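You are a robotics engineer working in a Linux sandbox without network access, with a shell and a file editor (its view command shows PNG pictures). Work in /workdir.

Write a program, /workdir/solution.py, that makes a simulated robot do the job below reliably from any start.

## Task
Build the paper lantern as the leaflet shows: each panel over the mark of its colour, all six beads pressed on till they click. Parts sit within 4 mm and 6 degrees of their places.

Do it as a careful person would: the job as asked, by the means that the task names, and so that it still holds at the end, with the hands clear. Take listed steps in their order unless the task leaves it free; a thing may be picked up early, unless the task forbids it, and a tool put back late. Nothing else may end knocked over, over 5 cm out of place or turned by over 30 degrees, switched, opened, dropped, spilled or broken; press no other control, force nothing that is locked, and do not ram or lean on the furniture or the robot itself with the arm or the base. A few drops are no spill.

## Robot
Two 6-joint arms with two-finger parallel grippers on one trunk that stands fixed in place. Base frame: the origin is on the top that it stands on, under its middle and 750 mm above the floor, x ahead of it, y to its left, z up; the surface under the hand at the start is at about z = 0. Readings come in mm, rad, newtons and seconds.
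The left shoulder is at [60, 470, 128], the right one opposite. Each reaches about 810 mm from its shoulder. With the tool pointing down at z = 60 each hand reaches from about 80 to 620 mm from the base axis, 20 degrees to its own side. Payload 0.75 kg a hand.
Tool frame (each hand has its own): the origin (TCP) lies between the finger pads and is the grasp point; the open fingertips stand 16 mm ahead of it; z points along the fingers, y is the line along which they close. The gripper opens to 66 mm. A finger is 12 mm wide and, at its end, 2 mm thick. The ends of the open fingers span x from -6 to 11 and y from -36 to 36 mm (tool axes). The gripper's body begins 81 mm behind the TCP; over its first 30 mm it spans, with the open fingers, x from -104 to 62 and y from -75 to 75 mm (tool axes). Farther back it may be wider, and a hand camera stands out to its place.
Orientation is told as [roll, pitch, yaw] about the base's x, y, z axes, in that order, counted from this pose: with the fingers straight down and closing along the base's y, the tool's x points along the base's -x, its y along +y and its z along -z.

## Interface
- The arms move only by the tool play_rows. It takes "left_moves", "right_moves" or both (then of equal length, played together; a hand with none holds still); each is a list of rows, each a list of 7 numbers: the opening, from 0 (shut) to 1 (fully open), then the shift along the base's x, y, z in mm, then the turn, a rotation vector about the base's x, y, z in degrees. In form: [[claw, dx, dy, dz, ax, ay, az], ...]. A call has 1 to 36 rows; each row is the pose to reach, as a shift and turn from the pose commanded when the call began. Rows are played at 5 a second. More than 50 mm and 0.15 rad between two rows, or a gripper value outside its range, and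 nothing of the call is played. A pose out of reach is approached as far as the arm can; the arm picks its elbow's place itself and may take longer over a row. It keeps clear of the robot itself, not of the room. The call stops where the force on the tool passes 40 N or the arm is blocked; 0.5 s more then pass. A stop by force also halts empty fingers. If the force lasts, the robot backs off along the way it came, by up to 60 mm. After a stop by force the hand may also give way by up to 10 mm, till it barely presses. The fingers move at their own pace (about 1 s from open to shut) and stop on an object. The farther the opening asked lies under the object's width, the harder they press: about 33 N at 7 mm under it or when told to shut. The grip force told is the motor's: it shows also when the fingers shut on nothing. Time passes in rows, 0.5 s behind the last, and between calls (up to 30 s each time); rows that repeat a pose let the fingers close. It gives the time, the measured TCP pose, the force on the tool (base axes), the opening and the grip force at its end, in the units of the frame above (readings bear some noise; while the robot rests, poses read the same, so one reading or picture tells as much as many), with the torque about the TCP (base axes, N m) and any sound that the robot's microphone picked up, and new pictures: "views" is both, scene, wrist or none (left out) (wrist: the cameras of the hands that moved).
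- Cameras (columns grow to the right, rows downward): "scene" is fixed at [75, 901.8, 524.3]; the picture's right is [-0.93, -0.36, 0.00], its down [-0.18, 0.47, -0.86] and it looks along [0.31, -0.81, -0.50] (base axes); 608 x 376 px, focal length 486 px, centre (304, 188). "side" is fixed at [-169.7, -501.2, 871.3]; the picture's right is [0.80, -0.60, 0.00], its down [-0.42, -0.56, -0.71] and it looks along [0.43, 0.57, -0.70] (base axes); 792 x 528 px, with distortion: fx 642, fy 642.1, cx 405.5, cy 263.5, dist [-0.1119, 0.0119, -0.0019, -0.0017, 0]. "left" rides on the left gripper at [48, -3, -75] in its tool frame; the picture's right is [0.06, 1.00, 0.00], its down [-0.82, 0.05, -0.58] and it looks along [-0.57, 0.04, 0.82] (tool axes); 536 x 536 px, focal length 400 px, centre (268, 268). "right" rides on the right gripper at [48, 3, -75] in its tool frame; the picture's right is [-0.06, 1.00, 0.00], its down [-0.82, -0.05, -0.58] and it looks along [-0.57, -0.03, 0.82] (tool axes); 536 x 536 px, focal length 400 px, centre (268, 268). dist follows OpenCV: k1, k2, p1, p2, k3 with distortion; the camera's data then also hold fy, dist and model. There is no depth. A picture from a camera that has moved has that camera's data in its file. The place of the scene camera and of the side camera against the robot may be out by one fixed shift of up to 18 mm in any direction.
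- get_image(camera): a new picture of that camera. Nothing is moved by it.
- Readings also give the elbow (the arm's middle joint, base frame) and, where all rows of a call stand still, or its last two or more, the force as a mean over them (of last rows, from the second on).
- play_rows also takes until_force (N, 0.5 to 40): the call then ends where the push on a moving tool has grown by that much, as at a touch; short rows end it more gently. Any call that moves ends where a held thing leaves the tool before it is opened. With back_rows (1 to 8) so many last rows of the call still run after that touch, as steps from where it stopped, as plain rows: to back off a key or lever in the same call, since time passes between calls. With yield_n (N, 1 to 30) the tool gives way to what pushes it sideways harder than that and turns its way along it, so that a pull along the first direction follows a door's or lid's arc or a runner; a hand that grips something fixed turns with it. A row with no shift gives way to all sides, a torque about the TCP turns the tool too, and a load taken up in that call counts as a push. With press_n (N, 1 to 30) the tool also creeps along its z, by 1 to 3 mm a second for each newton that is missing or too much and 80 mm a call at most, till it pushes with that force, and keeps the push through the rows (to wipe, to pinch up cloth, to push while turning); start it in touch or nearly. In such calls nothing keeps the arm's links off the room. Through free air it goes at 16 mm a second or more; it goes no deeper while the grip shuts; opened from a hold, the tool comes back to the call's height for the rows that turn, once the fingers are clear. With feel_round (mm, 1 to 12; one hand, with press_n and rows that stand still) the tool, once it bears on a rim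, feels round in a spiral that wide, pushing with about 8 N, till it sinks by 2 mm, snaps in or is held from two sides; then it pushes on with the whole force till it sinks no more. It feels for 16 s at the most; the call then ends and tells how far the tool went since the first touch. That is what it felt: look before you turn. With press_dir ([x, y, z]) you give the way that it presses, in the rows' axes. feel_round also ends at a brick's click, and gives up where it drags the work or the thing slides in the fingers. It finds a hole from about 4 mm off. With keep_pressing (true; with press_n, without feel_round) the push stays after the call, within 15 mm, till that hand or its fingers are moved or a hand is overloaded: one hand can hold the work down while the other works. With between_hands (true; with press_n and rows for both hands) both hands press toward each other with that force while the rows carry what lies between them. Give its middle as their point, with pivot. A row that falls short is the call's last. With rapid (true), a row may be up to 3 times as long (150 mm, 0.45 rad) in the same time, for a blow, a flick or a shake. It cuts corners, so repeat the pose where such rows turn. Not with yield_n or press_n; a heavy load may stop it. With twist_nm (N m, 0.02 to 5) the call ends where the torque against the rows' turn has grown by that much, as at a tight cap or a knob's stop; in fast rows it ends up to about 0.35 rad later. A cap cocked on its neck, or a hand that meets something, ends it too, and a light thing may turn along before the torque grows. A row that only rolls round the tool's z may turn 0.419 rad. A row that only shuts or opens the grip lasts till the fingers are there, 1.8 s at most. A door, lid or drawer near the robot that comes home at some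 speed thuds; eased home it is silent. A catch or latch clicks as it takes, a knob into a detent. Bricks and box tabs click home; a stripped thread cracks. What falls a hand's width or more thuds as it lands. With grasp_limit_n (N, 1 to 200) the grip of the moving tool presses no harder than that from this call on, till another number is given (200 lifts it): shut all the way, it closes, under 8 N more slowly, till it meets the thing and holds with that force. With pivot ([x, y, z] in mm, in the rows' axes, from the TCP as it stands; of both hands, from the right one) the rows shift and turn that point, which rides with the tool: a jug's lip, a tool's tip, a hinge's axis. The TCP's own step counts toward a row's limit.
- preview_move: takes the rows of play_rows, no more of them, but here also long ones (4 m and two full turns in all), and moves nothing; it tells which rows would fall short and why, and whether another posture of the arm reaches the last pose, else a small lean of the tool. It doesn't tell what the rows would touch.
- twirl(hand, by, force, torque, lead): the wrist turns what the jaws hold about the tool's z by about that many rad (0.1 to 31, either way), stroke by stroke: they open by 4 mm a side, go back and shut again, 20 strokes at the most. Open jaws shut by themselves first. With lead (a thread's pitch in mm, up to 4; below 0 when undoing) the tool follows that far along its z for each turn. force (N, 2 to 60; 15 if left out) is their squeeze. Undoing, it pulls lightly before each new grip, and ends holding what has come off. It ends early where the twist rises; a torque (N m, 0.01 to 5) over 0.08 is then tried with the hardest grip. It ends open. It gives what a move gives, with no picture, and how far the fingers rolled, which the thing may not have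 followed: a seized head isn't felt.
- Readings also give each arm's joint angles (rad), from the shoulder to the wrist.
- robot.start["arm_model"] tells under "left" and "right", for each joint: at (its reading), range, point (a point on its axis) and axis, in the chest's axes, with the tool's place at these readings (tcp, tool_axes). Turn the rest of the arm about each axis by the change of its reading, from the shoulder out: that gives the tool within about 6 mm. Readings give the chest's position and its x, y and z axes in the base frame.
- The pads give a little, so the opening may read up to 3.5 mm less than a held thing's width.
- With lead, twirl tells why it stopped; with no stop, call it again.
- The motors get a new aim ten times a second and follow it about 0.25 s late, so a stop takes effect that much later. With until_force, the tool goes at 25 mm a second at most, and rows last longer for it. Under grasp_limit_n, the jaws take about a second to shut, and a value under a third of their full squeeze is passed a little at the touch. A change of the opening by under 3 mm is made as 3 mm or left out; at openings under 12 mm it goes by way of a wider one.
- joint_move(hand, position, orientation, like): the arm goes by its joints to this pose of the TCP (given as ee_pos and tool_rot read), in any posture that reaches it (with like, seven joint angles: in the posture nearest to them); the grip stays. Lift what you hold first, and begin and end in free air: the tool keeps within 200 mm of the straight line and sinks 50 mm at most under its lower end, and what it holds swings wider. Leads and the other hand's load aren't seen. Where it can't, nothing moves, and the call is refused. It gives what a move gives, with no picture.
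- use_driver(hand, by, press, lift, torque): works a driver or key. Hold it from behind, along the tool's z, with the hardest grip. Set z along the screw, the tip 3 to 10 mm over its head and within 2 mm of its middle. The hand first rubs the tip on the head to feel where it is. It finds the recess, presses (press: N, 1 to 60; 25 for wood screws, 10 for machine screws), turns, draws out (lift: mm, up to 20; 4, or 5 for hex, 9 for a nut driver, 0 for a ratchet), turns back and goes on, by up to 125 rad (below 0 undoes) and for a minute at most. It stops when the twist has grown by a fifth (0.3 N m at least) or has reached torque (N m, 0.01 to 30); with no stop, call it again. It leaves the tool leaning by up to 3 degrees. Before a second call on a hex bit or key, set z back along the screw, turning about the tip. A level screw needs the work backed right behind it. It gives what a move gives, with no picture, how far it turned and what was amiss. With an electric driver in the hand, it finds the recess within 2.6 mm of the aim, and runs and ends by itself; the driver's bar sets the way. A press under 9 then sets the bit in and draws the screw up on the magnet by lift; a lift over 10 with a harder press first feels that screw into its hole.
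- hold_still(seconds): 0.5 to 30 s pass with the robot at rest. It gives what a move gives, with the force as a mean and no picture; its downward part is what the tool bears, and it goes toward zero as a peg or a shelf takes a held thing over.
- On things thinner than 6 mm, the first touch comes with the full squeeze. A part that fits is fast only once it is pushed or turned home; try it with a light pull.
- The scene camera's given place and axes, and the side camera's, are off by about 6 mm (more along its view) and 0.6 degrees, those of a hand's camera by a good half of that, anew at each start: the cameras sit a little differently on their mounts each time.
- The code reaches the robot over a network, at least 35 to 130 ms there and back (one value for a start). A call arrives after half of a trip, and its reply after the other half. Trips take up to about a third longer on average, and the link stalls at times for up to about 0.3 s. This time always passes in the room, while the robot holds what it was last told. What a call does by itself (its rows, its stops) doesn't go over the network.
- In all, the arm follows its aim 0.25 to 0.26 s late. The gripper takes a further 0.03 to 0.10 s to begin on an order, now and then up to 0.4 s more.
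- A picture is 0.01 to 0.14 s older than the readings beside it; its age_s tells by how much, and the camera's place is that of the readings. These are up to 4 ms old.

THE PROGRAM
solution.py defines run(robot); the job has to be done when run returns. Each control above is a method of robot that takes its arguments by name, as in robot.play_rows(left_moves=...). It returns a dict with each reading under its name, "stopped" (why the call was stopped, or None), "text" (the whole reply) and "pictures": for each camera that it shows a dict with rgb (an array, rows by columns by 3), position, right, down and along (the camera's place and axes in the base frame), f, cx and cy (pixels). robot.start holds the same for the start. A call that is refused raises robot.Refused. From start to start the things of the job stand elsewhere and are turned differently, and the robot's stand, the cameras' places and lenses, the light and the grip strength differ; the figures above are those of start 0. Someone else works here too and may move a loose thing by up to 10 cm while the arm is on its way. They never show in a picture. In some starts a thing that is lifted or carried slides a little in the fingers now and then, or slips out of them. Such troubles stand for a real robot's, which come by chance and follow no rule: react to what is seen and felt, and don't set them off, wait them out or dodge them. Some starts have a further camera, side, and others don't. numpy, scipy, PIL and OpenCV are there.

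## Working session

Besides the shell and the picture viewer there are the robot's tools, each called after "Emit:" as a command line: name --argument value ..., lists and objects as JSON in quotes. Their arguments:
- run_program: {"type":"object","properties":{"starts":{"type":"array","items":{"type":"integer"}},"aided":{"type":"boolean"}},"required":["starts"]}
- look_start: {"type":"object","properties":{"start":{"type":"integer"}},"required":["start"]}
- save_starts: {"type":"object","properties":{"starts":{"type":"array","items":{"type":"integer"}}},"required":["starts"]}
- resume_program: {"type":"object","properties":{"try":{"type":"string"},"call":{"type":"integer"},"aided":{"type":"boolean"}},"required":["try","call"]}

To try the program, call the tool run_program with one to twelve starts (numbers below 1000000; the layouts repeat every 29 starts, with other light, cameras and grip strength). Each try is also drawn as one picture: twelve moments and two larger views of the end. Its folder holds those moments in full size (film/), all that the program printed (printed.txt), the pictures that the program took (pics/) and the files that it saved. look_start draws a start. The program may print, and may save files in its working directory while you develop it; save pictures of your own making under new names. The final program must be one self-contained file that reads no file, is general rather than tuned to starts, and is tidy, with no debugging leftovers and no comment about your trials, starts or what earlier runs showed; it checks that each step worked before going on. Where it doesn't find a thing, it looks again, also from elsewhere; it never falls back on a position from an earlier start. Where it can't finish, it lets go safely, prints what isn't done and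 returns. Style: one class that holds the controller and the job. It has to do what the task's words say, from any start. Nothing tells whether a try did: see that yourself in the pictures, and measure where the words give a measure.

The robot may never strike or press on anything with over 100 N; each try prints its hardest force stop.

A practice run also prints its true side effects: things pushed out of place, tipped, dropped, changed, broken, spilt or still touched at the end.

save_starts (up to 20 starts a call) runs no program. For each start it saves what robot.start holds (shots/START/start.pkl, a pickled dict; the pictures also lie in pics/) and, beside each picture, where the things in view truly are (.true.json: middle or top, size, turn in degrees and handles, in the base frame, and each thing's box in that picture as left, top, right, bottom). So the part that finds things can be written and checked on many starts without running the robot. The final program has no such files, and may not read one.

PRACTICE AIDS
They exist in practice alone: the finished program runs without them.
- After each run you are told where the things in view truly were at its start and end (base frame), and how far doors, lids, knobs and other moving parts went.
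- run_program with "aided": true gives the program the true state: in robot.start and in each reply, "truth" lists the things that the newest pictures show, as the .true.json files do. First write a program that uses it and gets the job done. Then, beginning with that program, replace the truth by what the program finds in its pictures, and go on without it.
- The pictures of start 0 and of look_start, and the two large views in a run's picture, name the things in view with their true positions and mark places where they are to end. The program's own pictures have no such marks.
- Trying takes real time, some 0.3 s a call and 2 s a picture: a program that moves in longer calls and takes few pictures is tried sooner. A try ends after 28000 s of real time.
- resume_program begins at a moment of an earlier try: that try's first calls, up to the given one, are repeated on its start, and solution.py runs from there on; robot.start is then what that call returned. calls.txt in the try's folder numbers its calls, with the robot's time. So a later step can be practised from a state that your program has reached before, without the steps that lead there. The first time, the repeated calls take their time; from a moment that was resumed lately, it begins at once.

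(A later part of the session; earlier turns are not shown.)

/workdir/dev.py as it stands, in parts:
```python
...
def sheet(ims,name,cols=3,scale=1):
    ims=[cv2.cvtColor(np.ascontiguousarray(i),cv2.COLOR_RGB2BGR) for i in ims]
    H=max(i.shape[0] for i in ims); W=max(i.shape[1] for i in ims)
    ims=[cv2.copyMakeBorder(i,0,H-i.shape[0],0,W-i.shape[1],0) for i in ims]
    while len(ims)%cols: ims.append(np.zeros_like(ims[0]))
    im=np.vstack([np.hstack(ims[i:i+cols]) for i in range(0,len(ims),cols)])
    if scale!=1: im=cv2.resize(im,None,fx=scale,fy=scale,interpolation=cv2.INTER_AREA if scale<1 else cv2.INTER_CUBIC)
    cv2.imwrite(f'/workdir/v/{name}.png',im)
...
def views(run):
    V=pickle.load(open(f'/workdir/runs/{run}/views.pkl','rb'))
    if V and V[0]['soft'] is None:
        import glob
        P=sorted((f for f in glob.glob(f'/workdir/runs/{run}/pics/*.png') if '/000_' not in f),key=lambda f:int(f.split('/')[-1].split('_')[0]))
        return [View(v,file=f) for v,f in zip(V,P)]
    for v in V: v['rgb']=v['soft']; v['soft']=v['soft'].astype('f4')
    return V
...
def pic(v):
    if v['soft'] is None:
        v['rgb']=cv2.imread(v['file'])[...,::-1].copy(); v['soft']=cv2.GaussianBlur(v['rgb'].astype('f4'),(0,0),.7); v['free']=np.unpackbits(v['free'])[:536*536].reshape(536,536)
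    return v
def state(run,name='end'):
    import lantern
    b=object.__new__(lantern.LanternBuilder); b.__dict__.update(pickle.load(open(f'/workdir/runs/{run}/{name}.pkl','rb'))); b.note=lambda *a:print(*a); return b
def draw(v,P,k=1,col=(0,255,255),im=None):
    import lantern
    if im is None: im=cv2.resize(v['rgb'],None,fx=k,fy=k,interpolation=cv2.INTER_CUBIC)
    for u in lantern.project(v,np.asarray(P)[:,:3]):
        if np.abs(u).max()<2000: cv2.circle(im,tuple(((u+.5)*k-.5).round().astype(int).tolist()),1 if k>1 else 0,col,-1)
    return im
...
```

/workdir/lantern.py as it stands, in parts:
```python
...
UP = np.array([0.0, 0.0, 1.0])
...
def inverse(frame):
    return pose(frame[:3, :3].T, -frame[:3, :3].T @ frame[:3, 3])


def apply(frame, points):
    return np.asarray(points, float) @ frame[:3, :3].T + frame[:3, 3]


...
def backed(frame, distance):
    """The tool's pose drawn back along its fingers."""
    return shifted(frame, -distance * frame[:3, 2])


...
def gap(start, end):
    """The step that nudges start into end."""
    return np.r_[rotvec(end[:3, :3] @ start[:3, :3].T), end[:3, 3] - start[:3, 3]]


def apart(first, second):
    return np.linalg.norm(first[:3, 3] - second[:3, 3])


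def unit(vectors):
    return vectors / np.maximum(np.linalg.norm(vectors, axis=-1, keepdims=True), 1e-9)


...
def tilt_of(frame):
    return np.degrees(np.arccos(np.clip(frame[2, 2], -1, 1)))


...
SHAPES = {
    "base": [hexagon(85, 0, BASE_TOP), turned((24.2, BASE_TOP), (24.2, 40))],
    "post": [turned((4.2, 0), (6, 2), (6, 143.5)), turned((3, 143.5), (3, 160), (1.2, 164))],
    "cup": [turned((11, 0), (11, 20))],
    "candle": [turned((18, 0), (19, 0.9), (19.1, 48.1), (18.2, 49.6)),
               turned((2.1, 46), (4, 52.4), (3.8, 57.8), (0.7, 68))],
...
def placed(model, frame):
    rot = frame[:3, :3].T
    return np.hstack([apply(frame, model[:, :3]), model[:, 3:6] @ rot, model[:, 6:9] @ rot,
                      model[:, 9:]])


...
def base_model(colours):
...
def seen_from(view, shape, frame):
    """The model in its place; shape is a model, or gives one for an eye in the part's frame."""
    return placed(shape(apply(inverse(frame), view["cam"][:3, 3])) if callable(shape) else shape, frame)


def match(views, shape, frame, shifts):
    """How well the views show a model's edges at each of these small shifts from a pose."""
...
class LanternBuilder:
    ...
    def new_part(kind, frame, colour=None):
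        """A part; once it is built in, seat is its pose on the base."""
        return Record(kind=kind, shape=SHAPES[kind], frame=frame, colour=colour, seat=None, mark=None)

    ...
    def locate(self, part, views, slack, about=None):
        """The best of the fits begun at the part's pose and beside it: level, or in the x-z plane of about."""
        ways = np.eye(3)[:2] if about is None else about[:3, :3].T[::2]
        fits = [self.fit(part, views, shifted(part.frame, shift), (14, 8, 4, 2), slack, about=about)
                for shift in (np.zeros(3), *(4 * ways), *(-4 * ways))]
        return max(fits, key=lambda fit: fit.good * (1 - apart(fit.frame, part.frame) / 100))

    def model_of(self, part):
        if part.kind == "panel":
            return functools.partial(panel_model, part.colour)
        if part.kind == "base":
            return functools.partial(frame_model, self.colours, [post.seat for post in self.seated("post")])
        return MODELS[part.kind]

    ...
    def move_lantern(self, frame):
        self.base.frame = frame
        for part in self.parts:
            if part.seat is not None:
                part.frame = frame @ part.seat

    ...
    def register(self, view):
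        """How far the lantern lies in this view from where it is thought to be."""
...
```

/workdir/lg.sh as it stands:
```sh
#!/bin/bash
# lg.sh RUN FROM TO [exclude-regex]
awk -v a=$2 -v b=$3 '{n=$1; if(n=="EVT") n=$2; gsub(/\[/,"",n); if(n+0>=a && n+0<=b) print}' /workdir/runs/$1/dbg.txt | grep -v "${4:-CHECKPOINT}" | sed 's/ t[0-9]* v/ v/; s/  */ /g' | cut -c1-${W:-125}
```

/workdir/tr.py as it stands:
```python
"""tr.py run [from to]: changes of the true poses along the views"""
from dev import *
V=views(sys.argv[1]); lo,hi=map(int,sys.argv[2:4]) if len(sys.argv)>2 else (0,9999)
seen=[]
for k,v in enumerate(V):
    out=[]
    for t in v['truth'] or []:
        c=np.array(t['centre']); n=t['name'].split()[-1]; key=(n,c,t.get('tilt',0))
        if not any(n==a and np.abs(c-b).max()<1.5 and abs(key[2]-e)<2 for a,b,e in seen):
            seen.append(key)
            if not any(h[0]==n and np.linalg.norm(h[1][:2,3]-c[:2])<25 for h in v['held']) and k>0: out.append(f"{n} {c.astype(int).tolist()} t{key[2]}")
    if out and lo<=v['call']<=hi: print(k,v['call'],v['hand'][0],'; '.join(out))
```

```bash
cd /workdir; ./lg.sh 034_start8 440 830 | grep "identify\|plan\|TROUBLE\|EVT" | grep -v snap; echo 12; ./lg.sh 034_start12 365 400 | grep -v "settle\|fit board"| head -14;  W=150 ./lg.sh 034_start12 850 925 'CHECKPOINT\|settle'; echo 17;  ./lg.sh 034_start17 385 400 | head; ./lg.sh 034_start17 800 870 'CHECKPOINT\|settle\|fit roof\|locate'
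```

```text
[462 v117] identify bead True [200.2 332. 7.6] tilt 84
[464 v117] plan left bead [200. 332. 8.] score -inf lean False cpu 1.7
[478 v117] plan left bead [200. 332. 8.] score -14.9 lean 65 cpu 3.7
[500 v122] identify bead True [317.3 349.8 16.2] tilt 88
[501 v122] plan left bead [317. 350. 16.] score -8.7 lean 50 cpu 1.4
[520 v127] identify bead True [333. 351.3 8.1] tilt 0
[520 v127] plan left bead [333. 351. 8.] score -1.6 lean 0 cpu 2.0
[561 v135] identify bead True [191. 365. -0.4] tilt 0
[567 v135] plan left bead [191. 365. -0.] score -inf lean False cpu 0.6
[575 v135] plan left bead [191. 365. -0.] score -4.9 lean 10 cpu 2.0
[596 v140] identify bead True [329.1 348.8 8.1] tilt 0
[596 v140] plan left bead [329. 349. 8.] score -1.6 lean 0 cpu 2.3
[628 v148] identify bead True [443.6 474.7 8. ] tilt 0
[628 v148] plan left bead [444. 475. 8.] score -3.3 lean 0 cpu 1.5
[662 v156] identify bead True [320.3 567. 14.6] tilt 127
[662 v156] plan left bead [320. 567. 15.] score -inf lean False cpu 0.7
[664 v156] plan left bead [320. 567. 15.] score -6.8 lean 90 cpu 4.4
[684 v161] identify bead True [321. 352.7 15.3] tilt 84
[684 v161] plan left bead [321. 353. 15.] score -6.9 lean 40 cpu 1.9
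[705 v166] identify bead True [329.1 351.1 8.1] tilt 0
[705 v166] plan left bead [329. 351. 8.] score -1.7 lean 0 cpu 2.9
[737 v174] identify bead True [423.3 581.2 17.6] tilt 152
[737 v174] plan left bead [423. 581. 18.] score -inf lean False cpu 0.6
[737 v174] plan left bead [423. 581. 18.] score -14.5 lean 120 cpu 8.9
[759 v179] identify bead True [334.1 339.8 15.4] tilt 87
[759 v179] plan left bead [334. 340. 15.] score -7.7 lean 50 cpu 2.6
[780 v184] identify bead True [330.8 349.1 7.9] tilt 0
[780 v184] plan left bead [331. 349. 8.] score -1.7 lean 0 cpu 2.8
[808 v189] plan right panel [483. -76. 7.] score -inf lean False cpu 0.0
[808 v189] plan right panel [483. -76. 7.] score -1.7 lean 50 cpu 0.0
[808 v189] plan right panel [ 435. -163. 7.] score 5.3 lean 50 cpu 0.0
[808 v189] plan right panel [ 435. -163. 7.] score -inf lean False cpu 0.0
12
[369 v89] identify bead True [179.2 515.9 3.3] tilt 81
[369 v89] plan left bead [179. 516. 3.] score -inf lean False cpu 1.2
[372 v89] plan left bead [179. 516. 3.] score -18.5 lean 100 cpu 2.9
[375 v90] locate take bead 1 share 0.58 good 28 [0. 0.1 0. ] [-3.5 0.1 0.2]
EVT 377 626.7 None ["left hand out of reach, approached as far as the arm can: row 3 (row 3: the arm would meet the robot's b
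[377 v90] slide lag [0.9 0.7 5.7] [1.0, -0.9, 1.3] open 26.6
[378 v90] grip left 27.0 -> 26.6 0.1
[379 v90] TROUBLE the fingers missed the bead close_on:1343 < take:1333 < rearrange:1500 < take_upright:1511 < set_bead:1580 
[850 v134] locate take panel 1 share 0.62 good 51 [0.1 0.3 0.1] [-1.3 0.4 -0.1]
[854 v134] slide lag [ 0.3 -1.1 -0.8] [0.9, -0.3, 2.3] open 25.8
[855 v134] grip right 0 -> 11.0 33.2
[859 v135] locate hand_over panel 1 share 0.51 good 53 [-0.9 0.8 -1.4] [-1.9 -1.7 -0.2]
[862 v135] slide lag [1.4 0.7 0.1] [0.8, 0.1, 3.5] open 26.2
[863 v135] grip left 0 -> 10.6 33.0
[864 v135] grip right 26.0 -> 25.8 0.1
[870 v137] fit roof 1 share 0.61 good 95 [0. 0. 0.3] [-0.1 -0.9 0.1]
[870 v137] fit roof 1 share 0.48 good 125 [-0. -0. 0.1] [ 1.6 0.1 -0.7]
[870 v137] locate check_hold panel 2 share 0.45 good 123 [ 1.4 0.1 -0.4] [-0.7 3.1 0.2]
[870 v137] hold panel [0.2 1.5 0.3] [-0.7 -0.6 -1. ] open 10.6
[874 v137] glide True [ 0.3 22.9 156.1] [-4.0, 4.7, -4.7] open 10.6
[875 v137] glide True [ 3.1 13.5 157.9] [0.7, 2.5, 3.7] open 10.6
[876 v137] glide False [ 4.7 13.9 165.2] [-1.3, 3.3, 15.3] open 11.0
[877 v137] glide False [ 3.8 13. 165.6] [-1.5, 3.7, 14.9] open 11.0
[878 v137] glide False [ 5.4 12.2 165.4] [-0.6, 3.3, 13.5] open 11.0
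[879 v137] glide False [ 3. 12.3 165.6] [-2.5, 3.9, 16.2] open 11.0
[880 v137] glide False [ 5.3 12.4 165.1] [0.7, 2.6, 14.2] open 11.0
[881 v137] glide True [ -2.4 35.8 152.7] [-5.9, 2.8, -6.5] open 10.6
[881 v137] TROUBLE the panel does not enter the base insert_panel:1707 < set_panel:1618 < build:1744
[891 v140] fit roof 1 share 0.59 good 81 [ 0. 0. -0.4] [ 1.4 2.5 -0.2]
[891 v140] fit roof 1 share 0.57 good 123 [ 0. 0. -0.2] [ 1.3 -0. -0.5]
[891 v140] locate check_hold panel 2 share 0.37 good 102 [0.9 0.3 0.4] [-0.5 1.9 -1.1]
[891 v140] hold panel [ 0.1 1. -0.5] [ 0.1 -0.2 0.3] open 10.6
[895 v140] glide True [ -0.1 23.1 154.7] [-4.5, 5.2, -4.1] open 10.6
[896 v140] glide True [ 2.9 12.8 156.3] [0.6, 0.3, 3.8] open 10.6
[897 v140] glide False [ 4.8 12.7 165.7] [-1.1, 4.3, 15.8] open 11.0
[898 v140] glide False [ 3.3 12.8 165.9] [-1.5, 4.4, 15.8] open 11.0
[899 v140] glide False [ 4.2 11.4 165.7] [-0.1, 2.6, 15.9] open 11.0
[900 v140] glide True [ 0.6 11.7 158.4] [-1.4, 2.0, 8.4] open 11.0
[901 v140] grip left 26.0 -> 25.8 0.1
[903 v141] locate verify panel 1 share 0.66 good 50 [ 0.3 0.4 -0.7] [0.7 2. 2.8]
[912 v145] fit panel 4 share 0.34 good 132 [-0.7 1.2 2.3] [-2.5 -1.4 -1.6]
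[912 v145] fit panel 4 share 0.44 good 164 [-0.8 1.5 0.8] [-2.5 -0.5 -1.2]
[912 v145] fit panel 4 share 0.41 good 236 [ 0. 1.2 -2.2] [-1.5 0.3 -2. ]
[912 v145] fit panel 4 share 0.11 good 39 [0.1 0.6 1. ] [-1.5 0.5 -0.2]
[912 v145] plan right panel [477. -57. 7.] score 0.2 lean 50 cpu 0.0
[912 v145] plan right panel [477. -57. 7.] score -inf lean False cpu 0.0
[914 v146] locate take panel 1 share 0.32 good 24 [ 0.2 -0.8 0.6] [ 3.1 0.2 -0. ]
[918 v146] slide lag [ 1. -0.3 2.5] [-6.2, -2.4, -0.3] open 25.8
[919 v146] grip right 0 -> 11.0 33.1
[921 v146] TROUBLE no clear way travel:941 < go:947 < hand_over:1656 < set_panel:1617 < build:1744
[924 v147] TROUBLE no clear way travel:941 < go:947 < park:1154 < recover:1731 < build:1740
17
[385 v82] push 12 [203.42 135.55 176.41] [-0.3, 1.2, -0.8] open 23.8
[386 v82] grip left 30 -> 29.7 0.1
[387 v83] fit bead 1 share 0.36 good 21 [0.1 0. 0. ] [-2.1 -2.9 0. ]
[389 v84] fit bead 1 share 0.48 good 29 [ 0.1 0. -0. ] [ 1.5 -0.1 0. ]
[389 v84] fit bead 1 share 0.10 good 6 [ 0.1 0.1 -0.1] [-3.1 -1.2 13.7]
[391 v85] locate verify bead 1 share 0.70 good 40 [-0.2 0.1 -0. ] [ 1.4 -0.1 -0.4]
[397 v88] identify bead True [343.8 445.2 7.8] tilt 0
[397 v88] plan left bead [344. 445. 8.] score -1.6 lean 0 cpu 2.1
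[399 v89] locate take bead 1 share 0.00 good 0 [0. 0. 0.] [0. 0. 0.]
[399 v89] TROUBLE the bead is not where it was take:1331 < take_upright:1510 < set_bead:1580 < build:1744
[805 v149] slide lag [-0.5 -0. 0.5] [0.0, -0.8, 1.5] open 25.7
[806 v149] grip left 0 -> 10.9 33.0
[807 v149] grip right 26.0 -> 25.7 0.1
[813 v151] hold panel [-0.1 2.9 -1.7] [-0.5 2.7 2.8] open 10.9
[817 v151] glide True [-24.3 -7.3 160.5] [-0.2, -5.6, 2.9] open 10.9
[818 v151] glide True [-18.9 -4.7 161.5] [-1.7, -0.9, 2.3] open 10.9
[819 v151] glide False [-15.4 -6.1 168.4] [0.0, -1.6, 15.8] open 10.9
[820 v151] glide False [-15.8 -6. 168.2] [-0.2, -0.5, 13.9] open 10.9
[821 v151] glide False [-15.8 -4.3 167.9] [-0.3, -1.5, 14.6] open 10.9
[822 v151] glide False [-15.6 -6.7 167.8] [0.5, -3.7, 14.2] open 10.9
[823 v151] glide False [-16.2 -3.9 167.6] [-0.7, -1.2, 14.0] open 10.9
[824 v151] glide True [-34.3 -9.9 157.7] [-1.7, 6.3, -6.1] open 10.9
[824 v151] TROUBLE the panel does not enter the base insert_panel:1707 < set_panel:1618 < build:1744
[826 v152] NO BASE
[834 v155] hold panel [0. 1.5 0.2] [-0. 0.2 -0.4] open 10.9
[836 v155] glide True [-24.8 -8.4 158.6] [1.5, -6.5, 2.6] open 10.9
[837 v155] glide True [-19.5 -6.1 158.5] [1.0, -0.2, 2.4] open 10.9
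[838 v155] glide False [-16.9 -6.8 167.5] [0.7, -1.8, 15.8] open 10.9
[839 v155] glide False [-16.9 -7.1 167.6] [0.0, -1.2, 15.9] open 10.9
[840 v155] glide False [-16.2 -6.2 167.4] [-0.1, -1.5, 15.9] open 10.9
[841 v155] glide False [-16.2 -7.6 167.4] [0.5, -2.9, 14.5] open 10.9
[842 v155] glide False [-15.9 -5.5 166.9] [0.3, 0.4, 15.9] open 10.9
[843 v155] glide True [-34.5 -11.4 156.5] [-0.2, 4.9, -5.6] open 10.9
[843 v155] TROUBLE the panel does not enter the base insert_panel:1707 < set_panel:1618 < build:1744
[845 v156] NO BASE
[853 v159] hold panel [-0.1 0.9 -0.2] [-0.5 -0. -0.6] open 10.9
[857 v159] glide True [-25.5 -8.3 160.6] [0.6, -6.0, 2.8] open 10.9
[858 v159] glide True [-19.1 -5.5 160.5] [0.1, 0.4, 2.3] open 10.9
[859 v159] glide True [-17.6 -5.1 159.7] [0.4, 0.3, 2.5] open 10.9
[860 v159] grip left 26.0 -> 25.7 0.1
```

```bash
cd /workdir; python3 tr.py 034_start17 395 402; cat > aimerr.py <<'E'
"""aimerr.py kind runs: estimated minus true place of the held part against the base, at the view after each aim"""
from dev import *
from lantern import *
import re
kind=sys.argv[1]; H={'panel':76,'candle':34,'post':82,'roof':22}[kind]
for run in sys.argv[2:]:
    V=views(run)
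    for l in open(f'runs/{run}/dbg.txt'):
        m=re.match(r'\[(\d+) t\d+ v(\d+)\]   AIM '+kind+r' (.*)',l)
E
python3 - <<'E'
import sys; sys.path.insert(0,'/workdir')
from dev import *
V=views('034_start17'); print(V[150]['truth'][0]); print([t for t in V[150]['truth'] if 'red' in t['name'] or 'green' in t['name']][:4])
E
```

```text
{'name': 'lantern base', 'centre': [218.0, 223.0, 20.0], 'size': [204.0, 177.0, 40.0], 'yaw': -104.0, 'tilt': 0, 'foot_top_z': [0.0, 40.0]}
[{'name': 'red lantern panel', 'centre': [148.0, 240.0, 100.0], 'size': [61.0, 12.0, 152.0], 'yaw': -103.0, 'tilt': 0, 'foot_top_z': [24.0, 176.0]}, {'name': 'green lantern panel', 'centre': [227.0, 156.0, 251.0], 'size': [61.0, 12.0, 152.0], 'yaw': 18.0, 'tilt': 3, 'foot_top_z': [174.0, 329.0]}, {'name': 'red lantern panel', 'centre': [286.0, 207.0, 100.0], 'size': [61.0, 12.0, 152.0], 'yaw': -103.0, 'tilt': 0, 'foot_top_z': [24.0, 176.0]}, {'name': 'green lantern panel', 'centre': [480.0, -104.0, 84.0], 'size': [61.0, 12.0, 152.0], 'yaw': -92.0, 'tilt': 1, 'foot_top_z': [8.0, 160.0]}]
```

```bash
cd /workdir; cat >> dev.py <<'E'
def at_view(run,v,b=None):
    """builder with the parts as they were at that view"""
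    import lantern
    b=b or state(run); b.parts=[b.new_part(k,F) for k,F in v['parts']]; b.base=[p for p in b.parts if p.kind=='base'][0]
    for p in b.parts:
        if p.kind=='roof': b.roof=p
        if p.kind not in('base','foot','pole') and np.linalg.norm(p.frame[:2,3]-b.base.frame[:2,3])<90 and not any(np.allclose(F,p.frame,atol=2) for k,F in v['held']): p.seat=lantern.inverse(b.base.frame)@p.frame
        if p.kind=='panel':
            c=lantern.apply(p.frame,76*lantern.UP); T=[t for t in v['truth'] or [] if 'panel' in t['name']]
            p.colour=min(T,key=lambda t:np.linalg.norm(c-t['centre']))['name'].split()[0] if T else 'red'
    return b
E
cat > t11.py <<'E'
from dev import *
from lantern import *
ims=[]
V=views('034_start17')
for k in (85,88): ims.append(cv2.resize(pic(V[k])['rgb'],(400,400)))
for run in ('034_start5','034_start8','034_start12','034_start17'):
    V=views(run); b=state(run); b.arms[0].held=b.arms[1].held=None
    for k,v in enumerate(V):
        if v['held'] and v['held'][0][0]=='panel' and v['hand']=='left' and V[k-1]['hand']=='right' and V[k-1]['held'] and v['opening']<14:
            at_view(run,v,b); p=[p for p in b.parts if np.allclose(p.frame,v['held'][0][1],atol=2)][0]; o=pic(V[k-1]); pic(v)
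            try: b.move_lantern(b.register(v)@b.base.frame); o['cam']=inverse(b.register(o))@o['cam']
            except RuntimeError: continue
            F0=p.frame; f=b.locate(p,[v,o],(.03,.06,.03,4,1,4),backed(v['tool'],-12)); F=f.frame
            T={t['name']:t for t in v['truth']+o['truth']}; c=apply(F,76*UP); t=min(v['truth'],key=lambda t:np.linalg.norm(c-t['centre']))
            err=(c-b.roof.frame[:3,3]-22*UP)-(np.array(t['centre'])-T['lantern roof']['centre'])
            ray=F[:3,:3].T@unit(c-o['cam'][:3,3]); cov=np.linalg.inv(f.information+np.diag(1/np.square([.03,.03,.03,4,4,4])))
            print(run[9:],k,p.colour[0],'%.2f'%f.share,'err',(F[:3,:3].T@err).round(1),'tilt %.1f/%d'%(tilt_of(F),t['tilt']),'face %.2f'%abs(ray[0]),'turn',np.degrees(F[:3,:3].T@gap(F0,F)[:3]).round(1))
            if (run,k) in(('034_start17',150),('034_start17',154)): ims.append(draw(o,seen_from(o,b.model_of(p),F),2,(0,255,255))[200:700,330:730])
sheet(ims,'a',4)
E
python3 t11.py; grep -h glide runs/034_start*/dbg.txt | awk '{printf "%s", substr($5,1,1)}'
```

```text
5 185 r 0.48 err [-0.6  0.6 -0.6] tilt 6.8/7 face 0.43 turn [-0.6  0.5  1.1]
5 190 r 0.49 err [-0.6 -0.1 -1.2] tilt 6.6/7 face 0.26 turn [0.  0.4 1.3]
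5 195 y 0.37 err [-0.7 -0.1 -0.3] tilt 5.5/6 face 0.92 turn [-0.1  0.3  1.7]
5 200 y 0.35 err [-0.8 -0.7 -1.2] tilt 5.6/6 face 0.99 turn [0.3 0.4 1.7]
5 205 g 0.49 err [ 0.6  0.6 -1.2] tilt 8.0/8 face 0.53 turn [-0.4  0.6  2.4]
5 210 g 0.52 err [-0.4 -0.2 -0.8] tilt 6.8/6 face 0.65 turn [-0.8  0.3  2.5]
8 192 r 0.40 err [ 0.5  1.6 -1.4] tilt 6.6/6 face 0.51 turn [-0.5 -0.2 -1.1]
8 197 r 0.42 err [ 0.6 -0.9 -1.1] tilt 5.7/6 face 0.34 turn [ 0.6 -0.  -1. ]
8 202 y 0.35 err [ 1.3 -0.6 -1.6] tilt 7.2/7 face 0.93 turn [-0.7  0.2 -0.7]
8 207 y 0.34 err [ 0.7  0.4 -1.5] tilt 6.0/6 face 1.00 turn [ 0.6  0.1 -0.9]
8 212 g 0.37 err [ 1.2 -0.1 -1.1] tilt 9.7/11 face 0.48 turn [ 1.5  0.1 -0.4]
8 217 g 0.39 err [ 1.1 -1.1 -2.1] tilt 6.2/6 face 0.56 turn [-0.1 -0.3 -0.4]
12 136 r 0.45 err [ 0.4  1.4 -0.5] tilt 4.8/5 face 0.46 turn [ 1.5  0.1 -0.4]
12 139 r 0.37 err [-0.3  0.9 -0.7] tilt 5.1/5 face 0.44 turn [0.9 0.3 0.4]
17 130 r 0.56 err [-0.4 -0.1 -1. ] tilt 5.4/7 face 0.12 turn [0.5 0.3 0.9]
17 135 r 0.64 err [-0.   1.7 -0.1] tilt 6.4/7 face 0.06 turn [-0.   0.2  1.4]
17 140 y 0.26 err [-1.  -0.   0.9] tilt 7.3/7 face 0.85 turn [-0.9  0.2  0.9]
17 145 y 0.28 err [ 0.1 -0.2  1.1] tilt 7.2/7 face 0.89 turn [-0.   0.3  0.8]
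17 150 g 0.56 err [-0.1  0.2 -1.1] tilt 2.9/3 face 0.77 turn [3.  0.3 1.7]
17 154 g 0.53 err [ 0.7 -0.2 -1.4] tilt 4.5/4 face 0.79 turn [ 1.6 -0.  -0.2]
17 158 g 0.54 err [-0.5 -0.  -1. ] tilt 4.9/5 face 0.80 turn [ 0.9 -0.1  0.2]
17 167 g 0.52 err [-0.4  0.  -0.1] tilt 6.1/6 face 0.88 turn [-0.   0.2  1.4]
TTFFFFFTTTFFFTTTTTTFTTTTTTTTTFFFFFTTTFFFFFTTTTTTTTTTTTTTTTTTTTTTTTTTTTTTTTTTTTTTTTTTT
```

View /workdir/v/a.png

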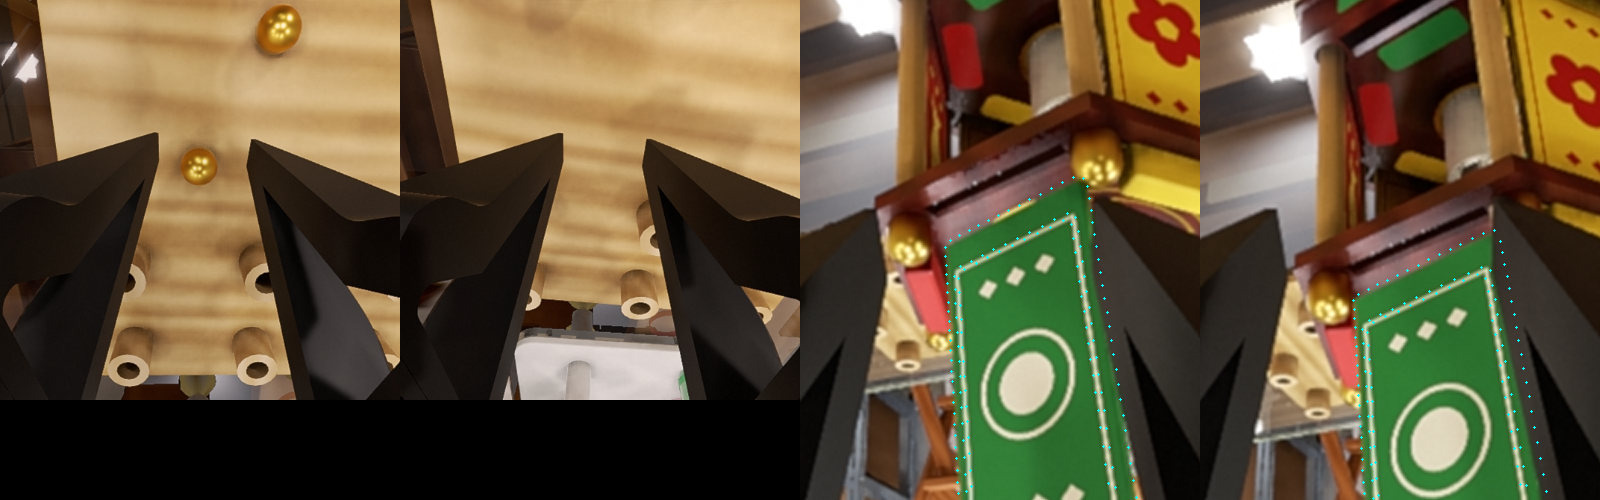

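```bash
cd /workdir; cat > t11.py <<'E'
from dev import *
from lantern import *
ims=[]
for run in ('034_start5','034_start8','034_start12','034_start17','027_start1'):
    V=views(run); b=state(run); b.arms[0].held=b.arms[1].held=None
    for k,v in enumerate(V):
        if v['held'] and v['held'][0][0]=='candle' and v['hand']=='left' and v['tool'][2,3]<135:
            at_view(run,v,b); p=[p for p in b.parts if p.kind=='candle'][0]; pic(v); p.frame=v['held'][0][1]
            if apart(p.frame,b.base.frame)>90: continue
            b.move_lantern(b.register(v)@b.base.frame)
            f=b.locate(p,[v],(.03,.06,.03,4,1,4),backed(v['tool'],-12)); F=f.frame
            T={t['name'].split()[-1]:t for t in v['truth']}
            err=(apply(F,34*UP)-b.base.frame[:3,3]-20*UP)-(np.array(T['candle']['centre'])-T['base']['centre'])
            print(run[9:],k,'%.2f'%f.share,'err',err.round(1),'in tool',(v['tool'][:3,:3].T@err).round(1),'tilt %.1f/%d'%(tilt_of(F),T['candle']['tilt']))
            if (run,k) in(('034_start5',57),): ims.append(draw(v,np.vstack([seen_from(v,candle_model,F),placed(base_model(b.colours),b.base.frame)]),2,(0,255,255))[100:800,200:900])
V=views('034_start12'); v=pic(V[141]); im=None
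for k,F in V[145]['parts']:
    if k=='panel': im=draw(v,seen_from(v,functools.partial(outline,SHAPES['panel'],spacing=5),F),2,(0,255,255),im)
ims.append(im[100:800,200:900])
sheet(ims,'a',2)
E
python3 t11.py
```

```text
5 56 0.70 err [-0.4  0.1 -0. ] in tool [ 0.3 -0.3 -0.1] tilt 0.4/0
5 57 0.65 err [-0.3  0.1  0.5] in tool [ 0.1 -0.2 -0.6] tilt 0.2/0
5 58 0.64 err [-0.  -0.4 -0. ] in tool [-0.3 -0.2  0.1] tilt 0.5/0
5 62 0.69 err [-0.2 -0.6  0.2] in tool [-0.4 -0.5 -0. ] tilt 0.2/0
5 63 0.64 err [-0.5  0.  -0. ] in tool [ 0.3 -0.4 -0.1] tilt 0.4/0
8 43 0.66 err [0.8 0.6 0.4] in tool [-0.2  1.  -0.4] tilt 0.8/1
8 44 0.69 err [0.3 1.1 0. ] in tool [ 0.7  0.9 -0.3] tilt 0.2/1
8 45 0.72 err [0.7 0.8 0. ] in tool [ 0.2  1.1 -0.1] tilt 0.1/0
8 49 0.71 err [0.8 0.9 0.7] in tool [-0.1  1.2 -0.7] tilt 0.5/0
12 43 0.68 err [0.6 0.6 0.3] in tool [ 0.1  0.8 -0.4] tilt 0.6/0
17 48 0.71 err [-0.8  0.1  0.4] in tool [ 0.2 -0.7 -0.5] tilt 0.5/1
1 37 0.71 err [-0.5  0.3  0. ] in tool [ 0.2 -0.5 -0.1] tilt 1.1/1
```

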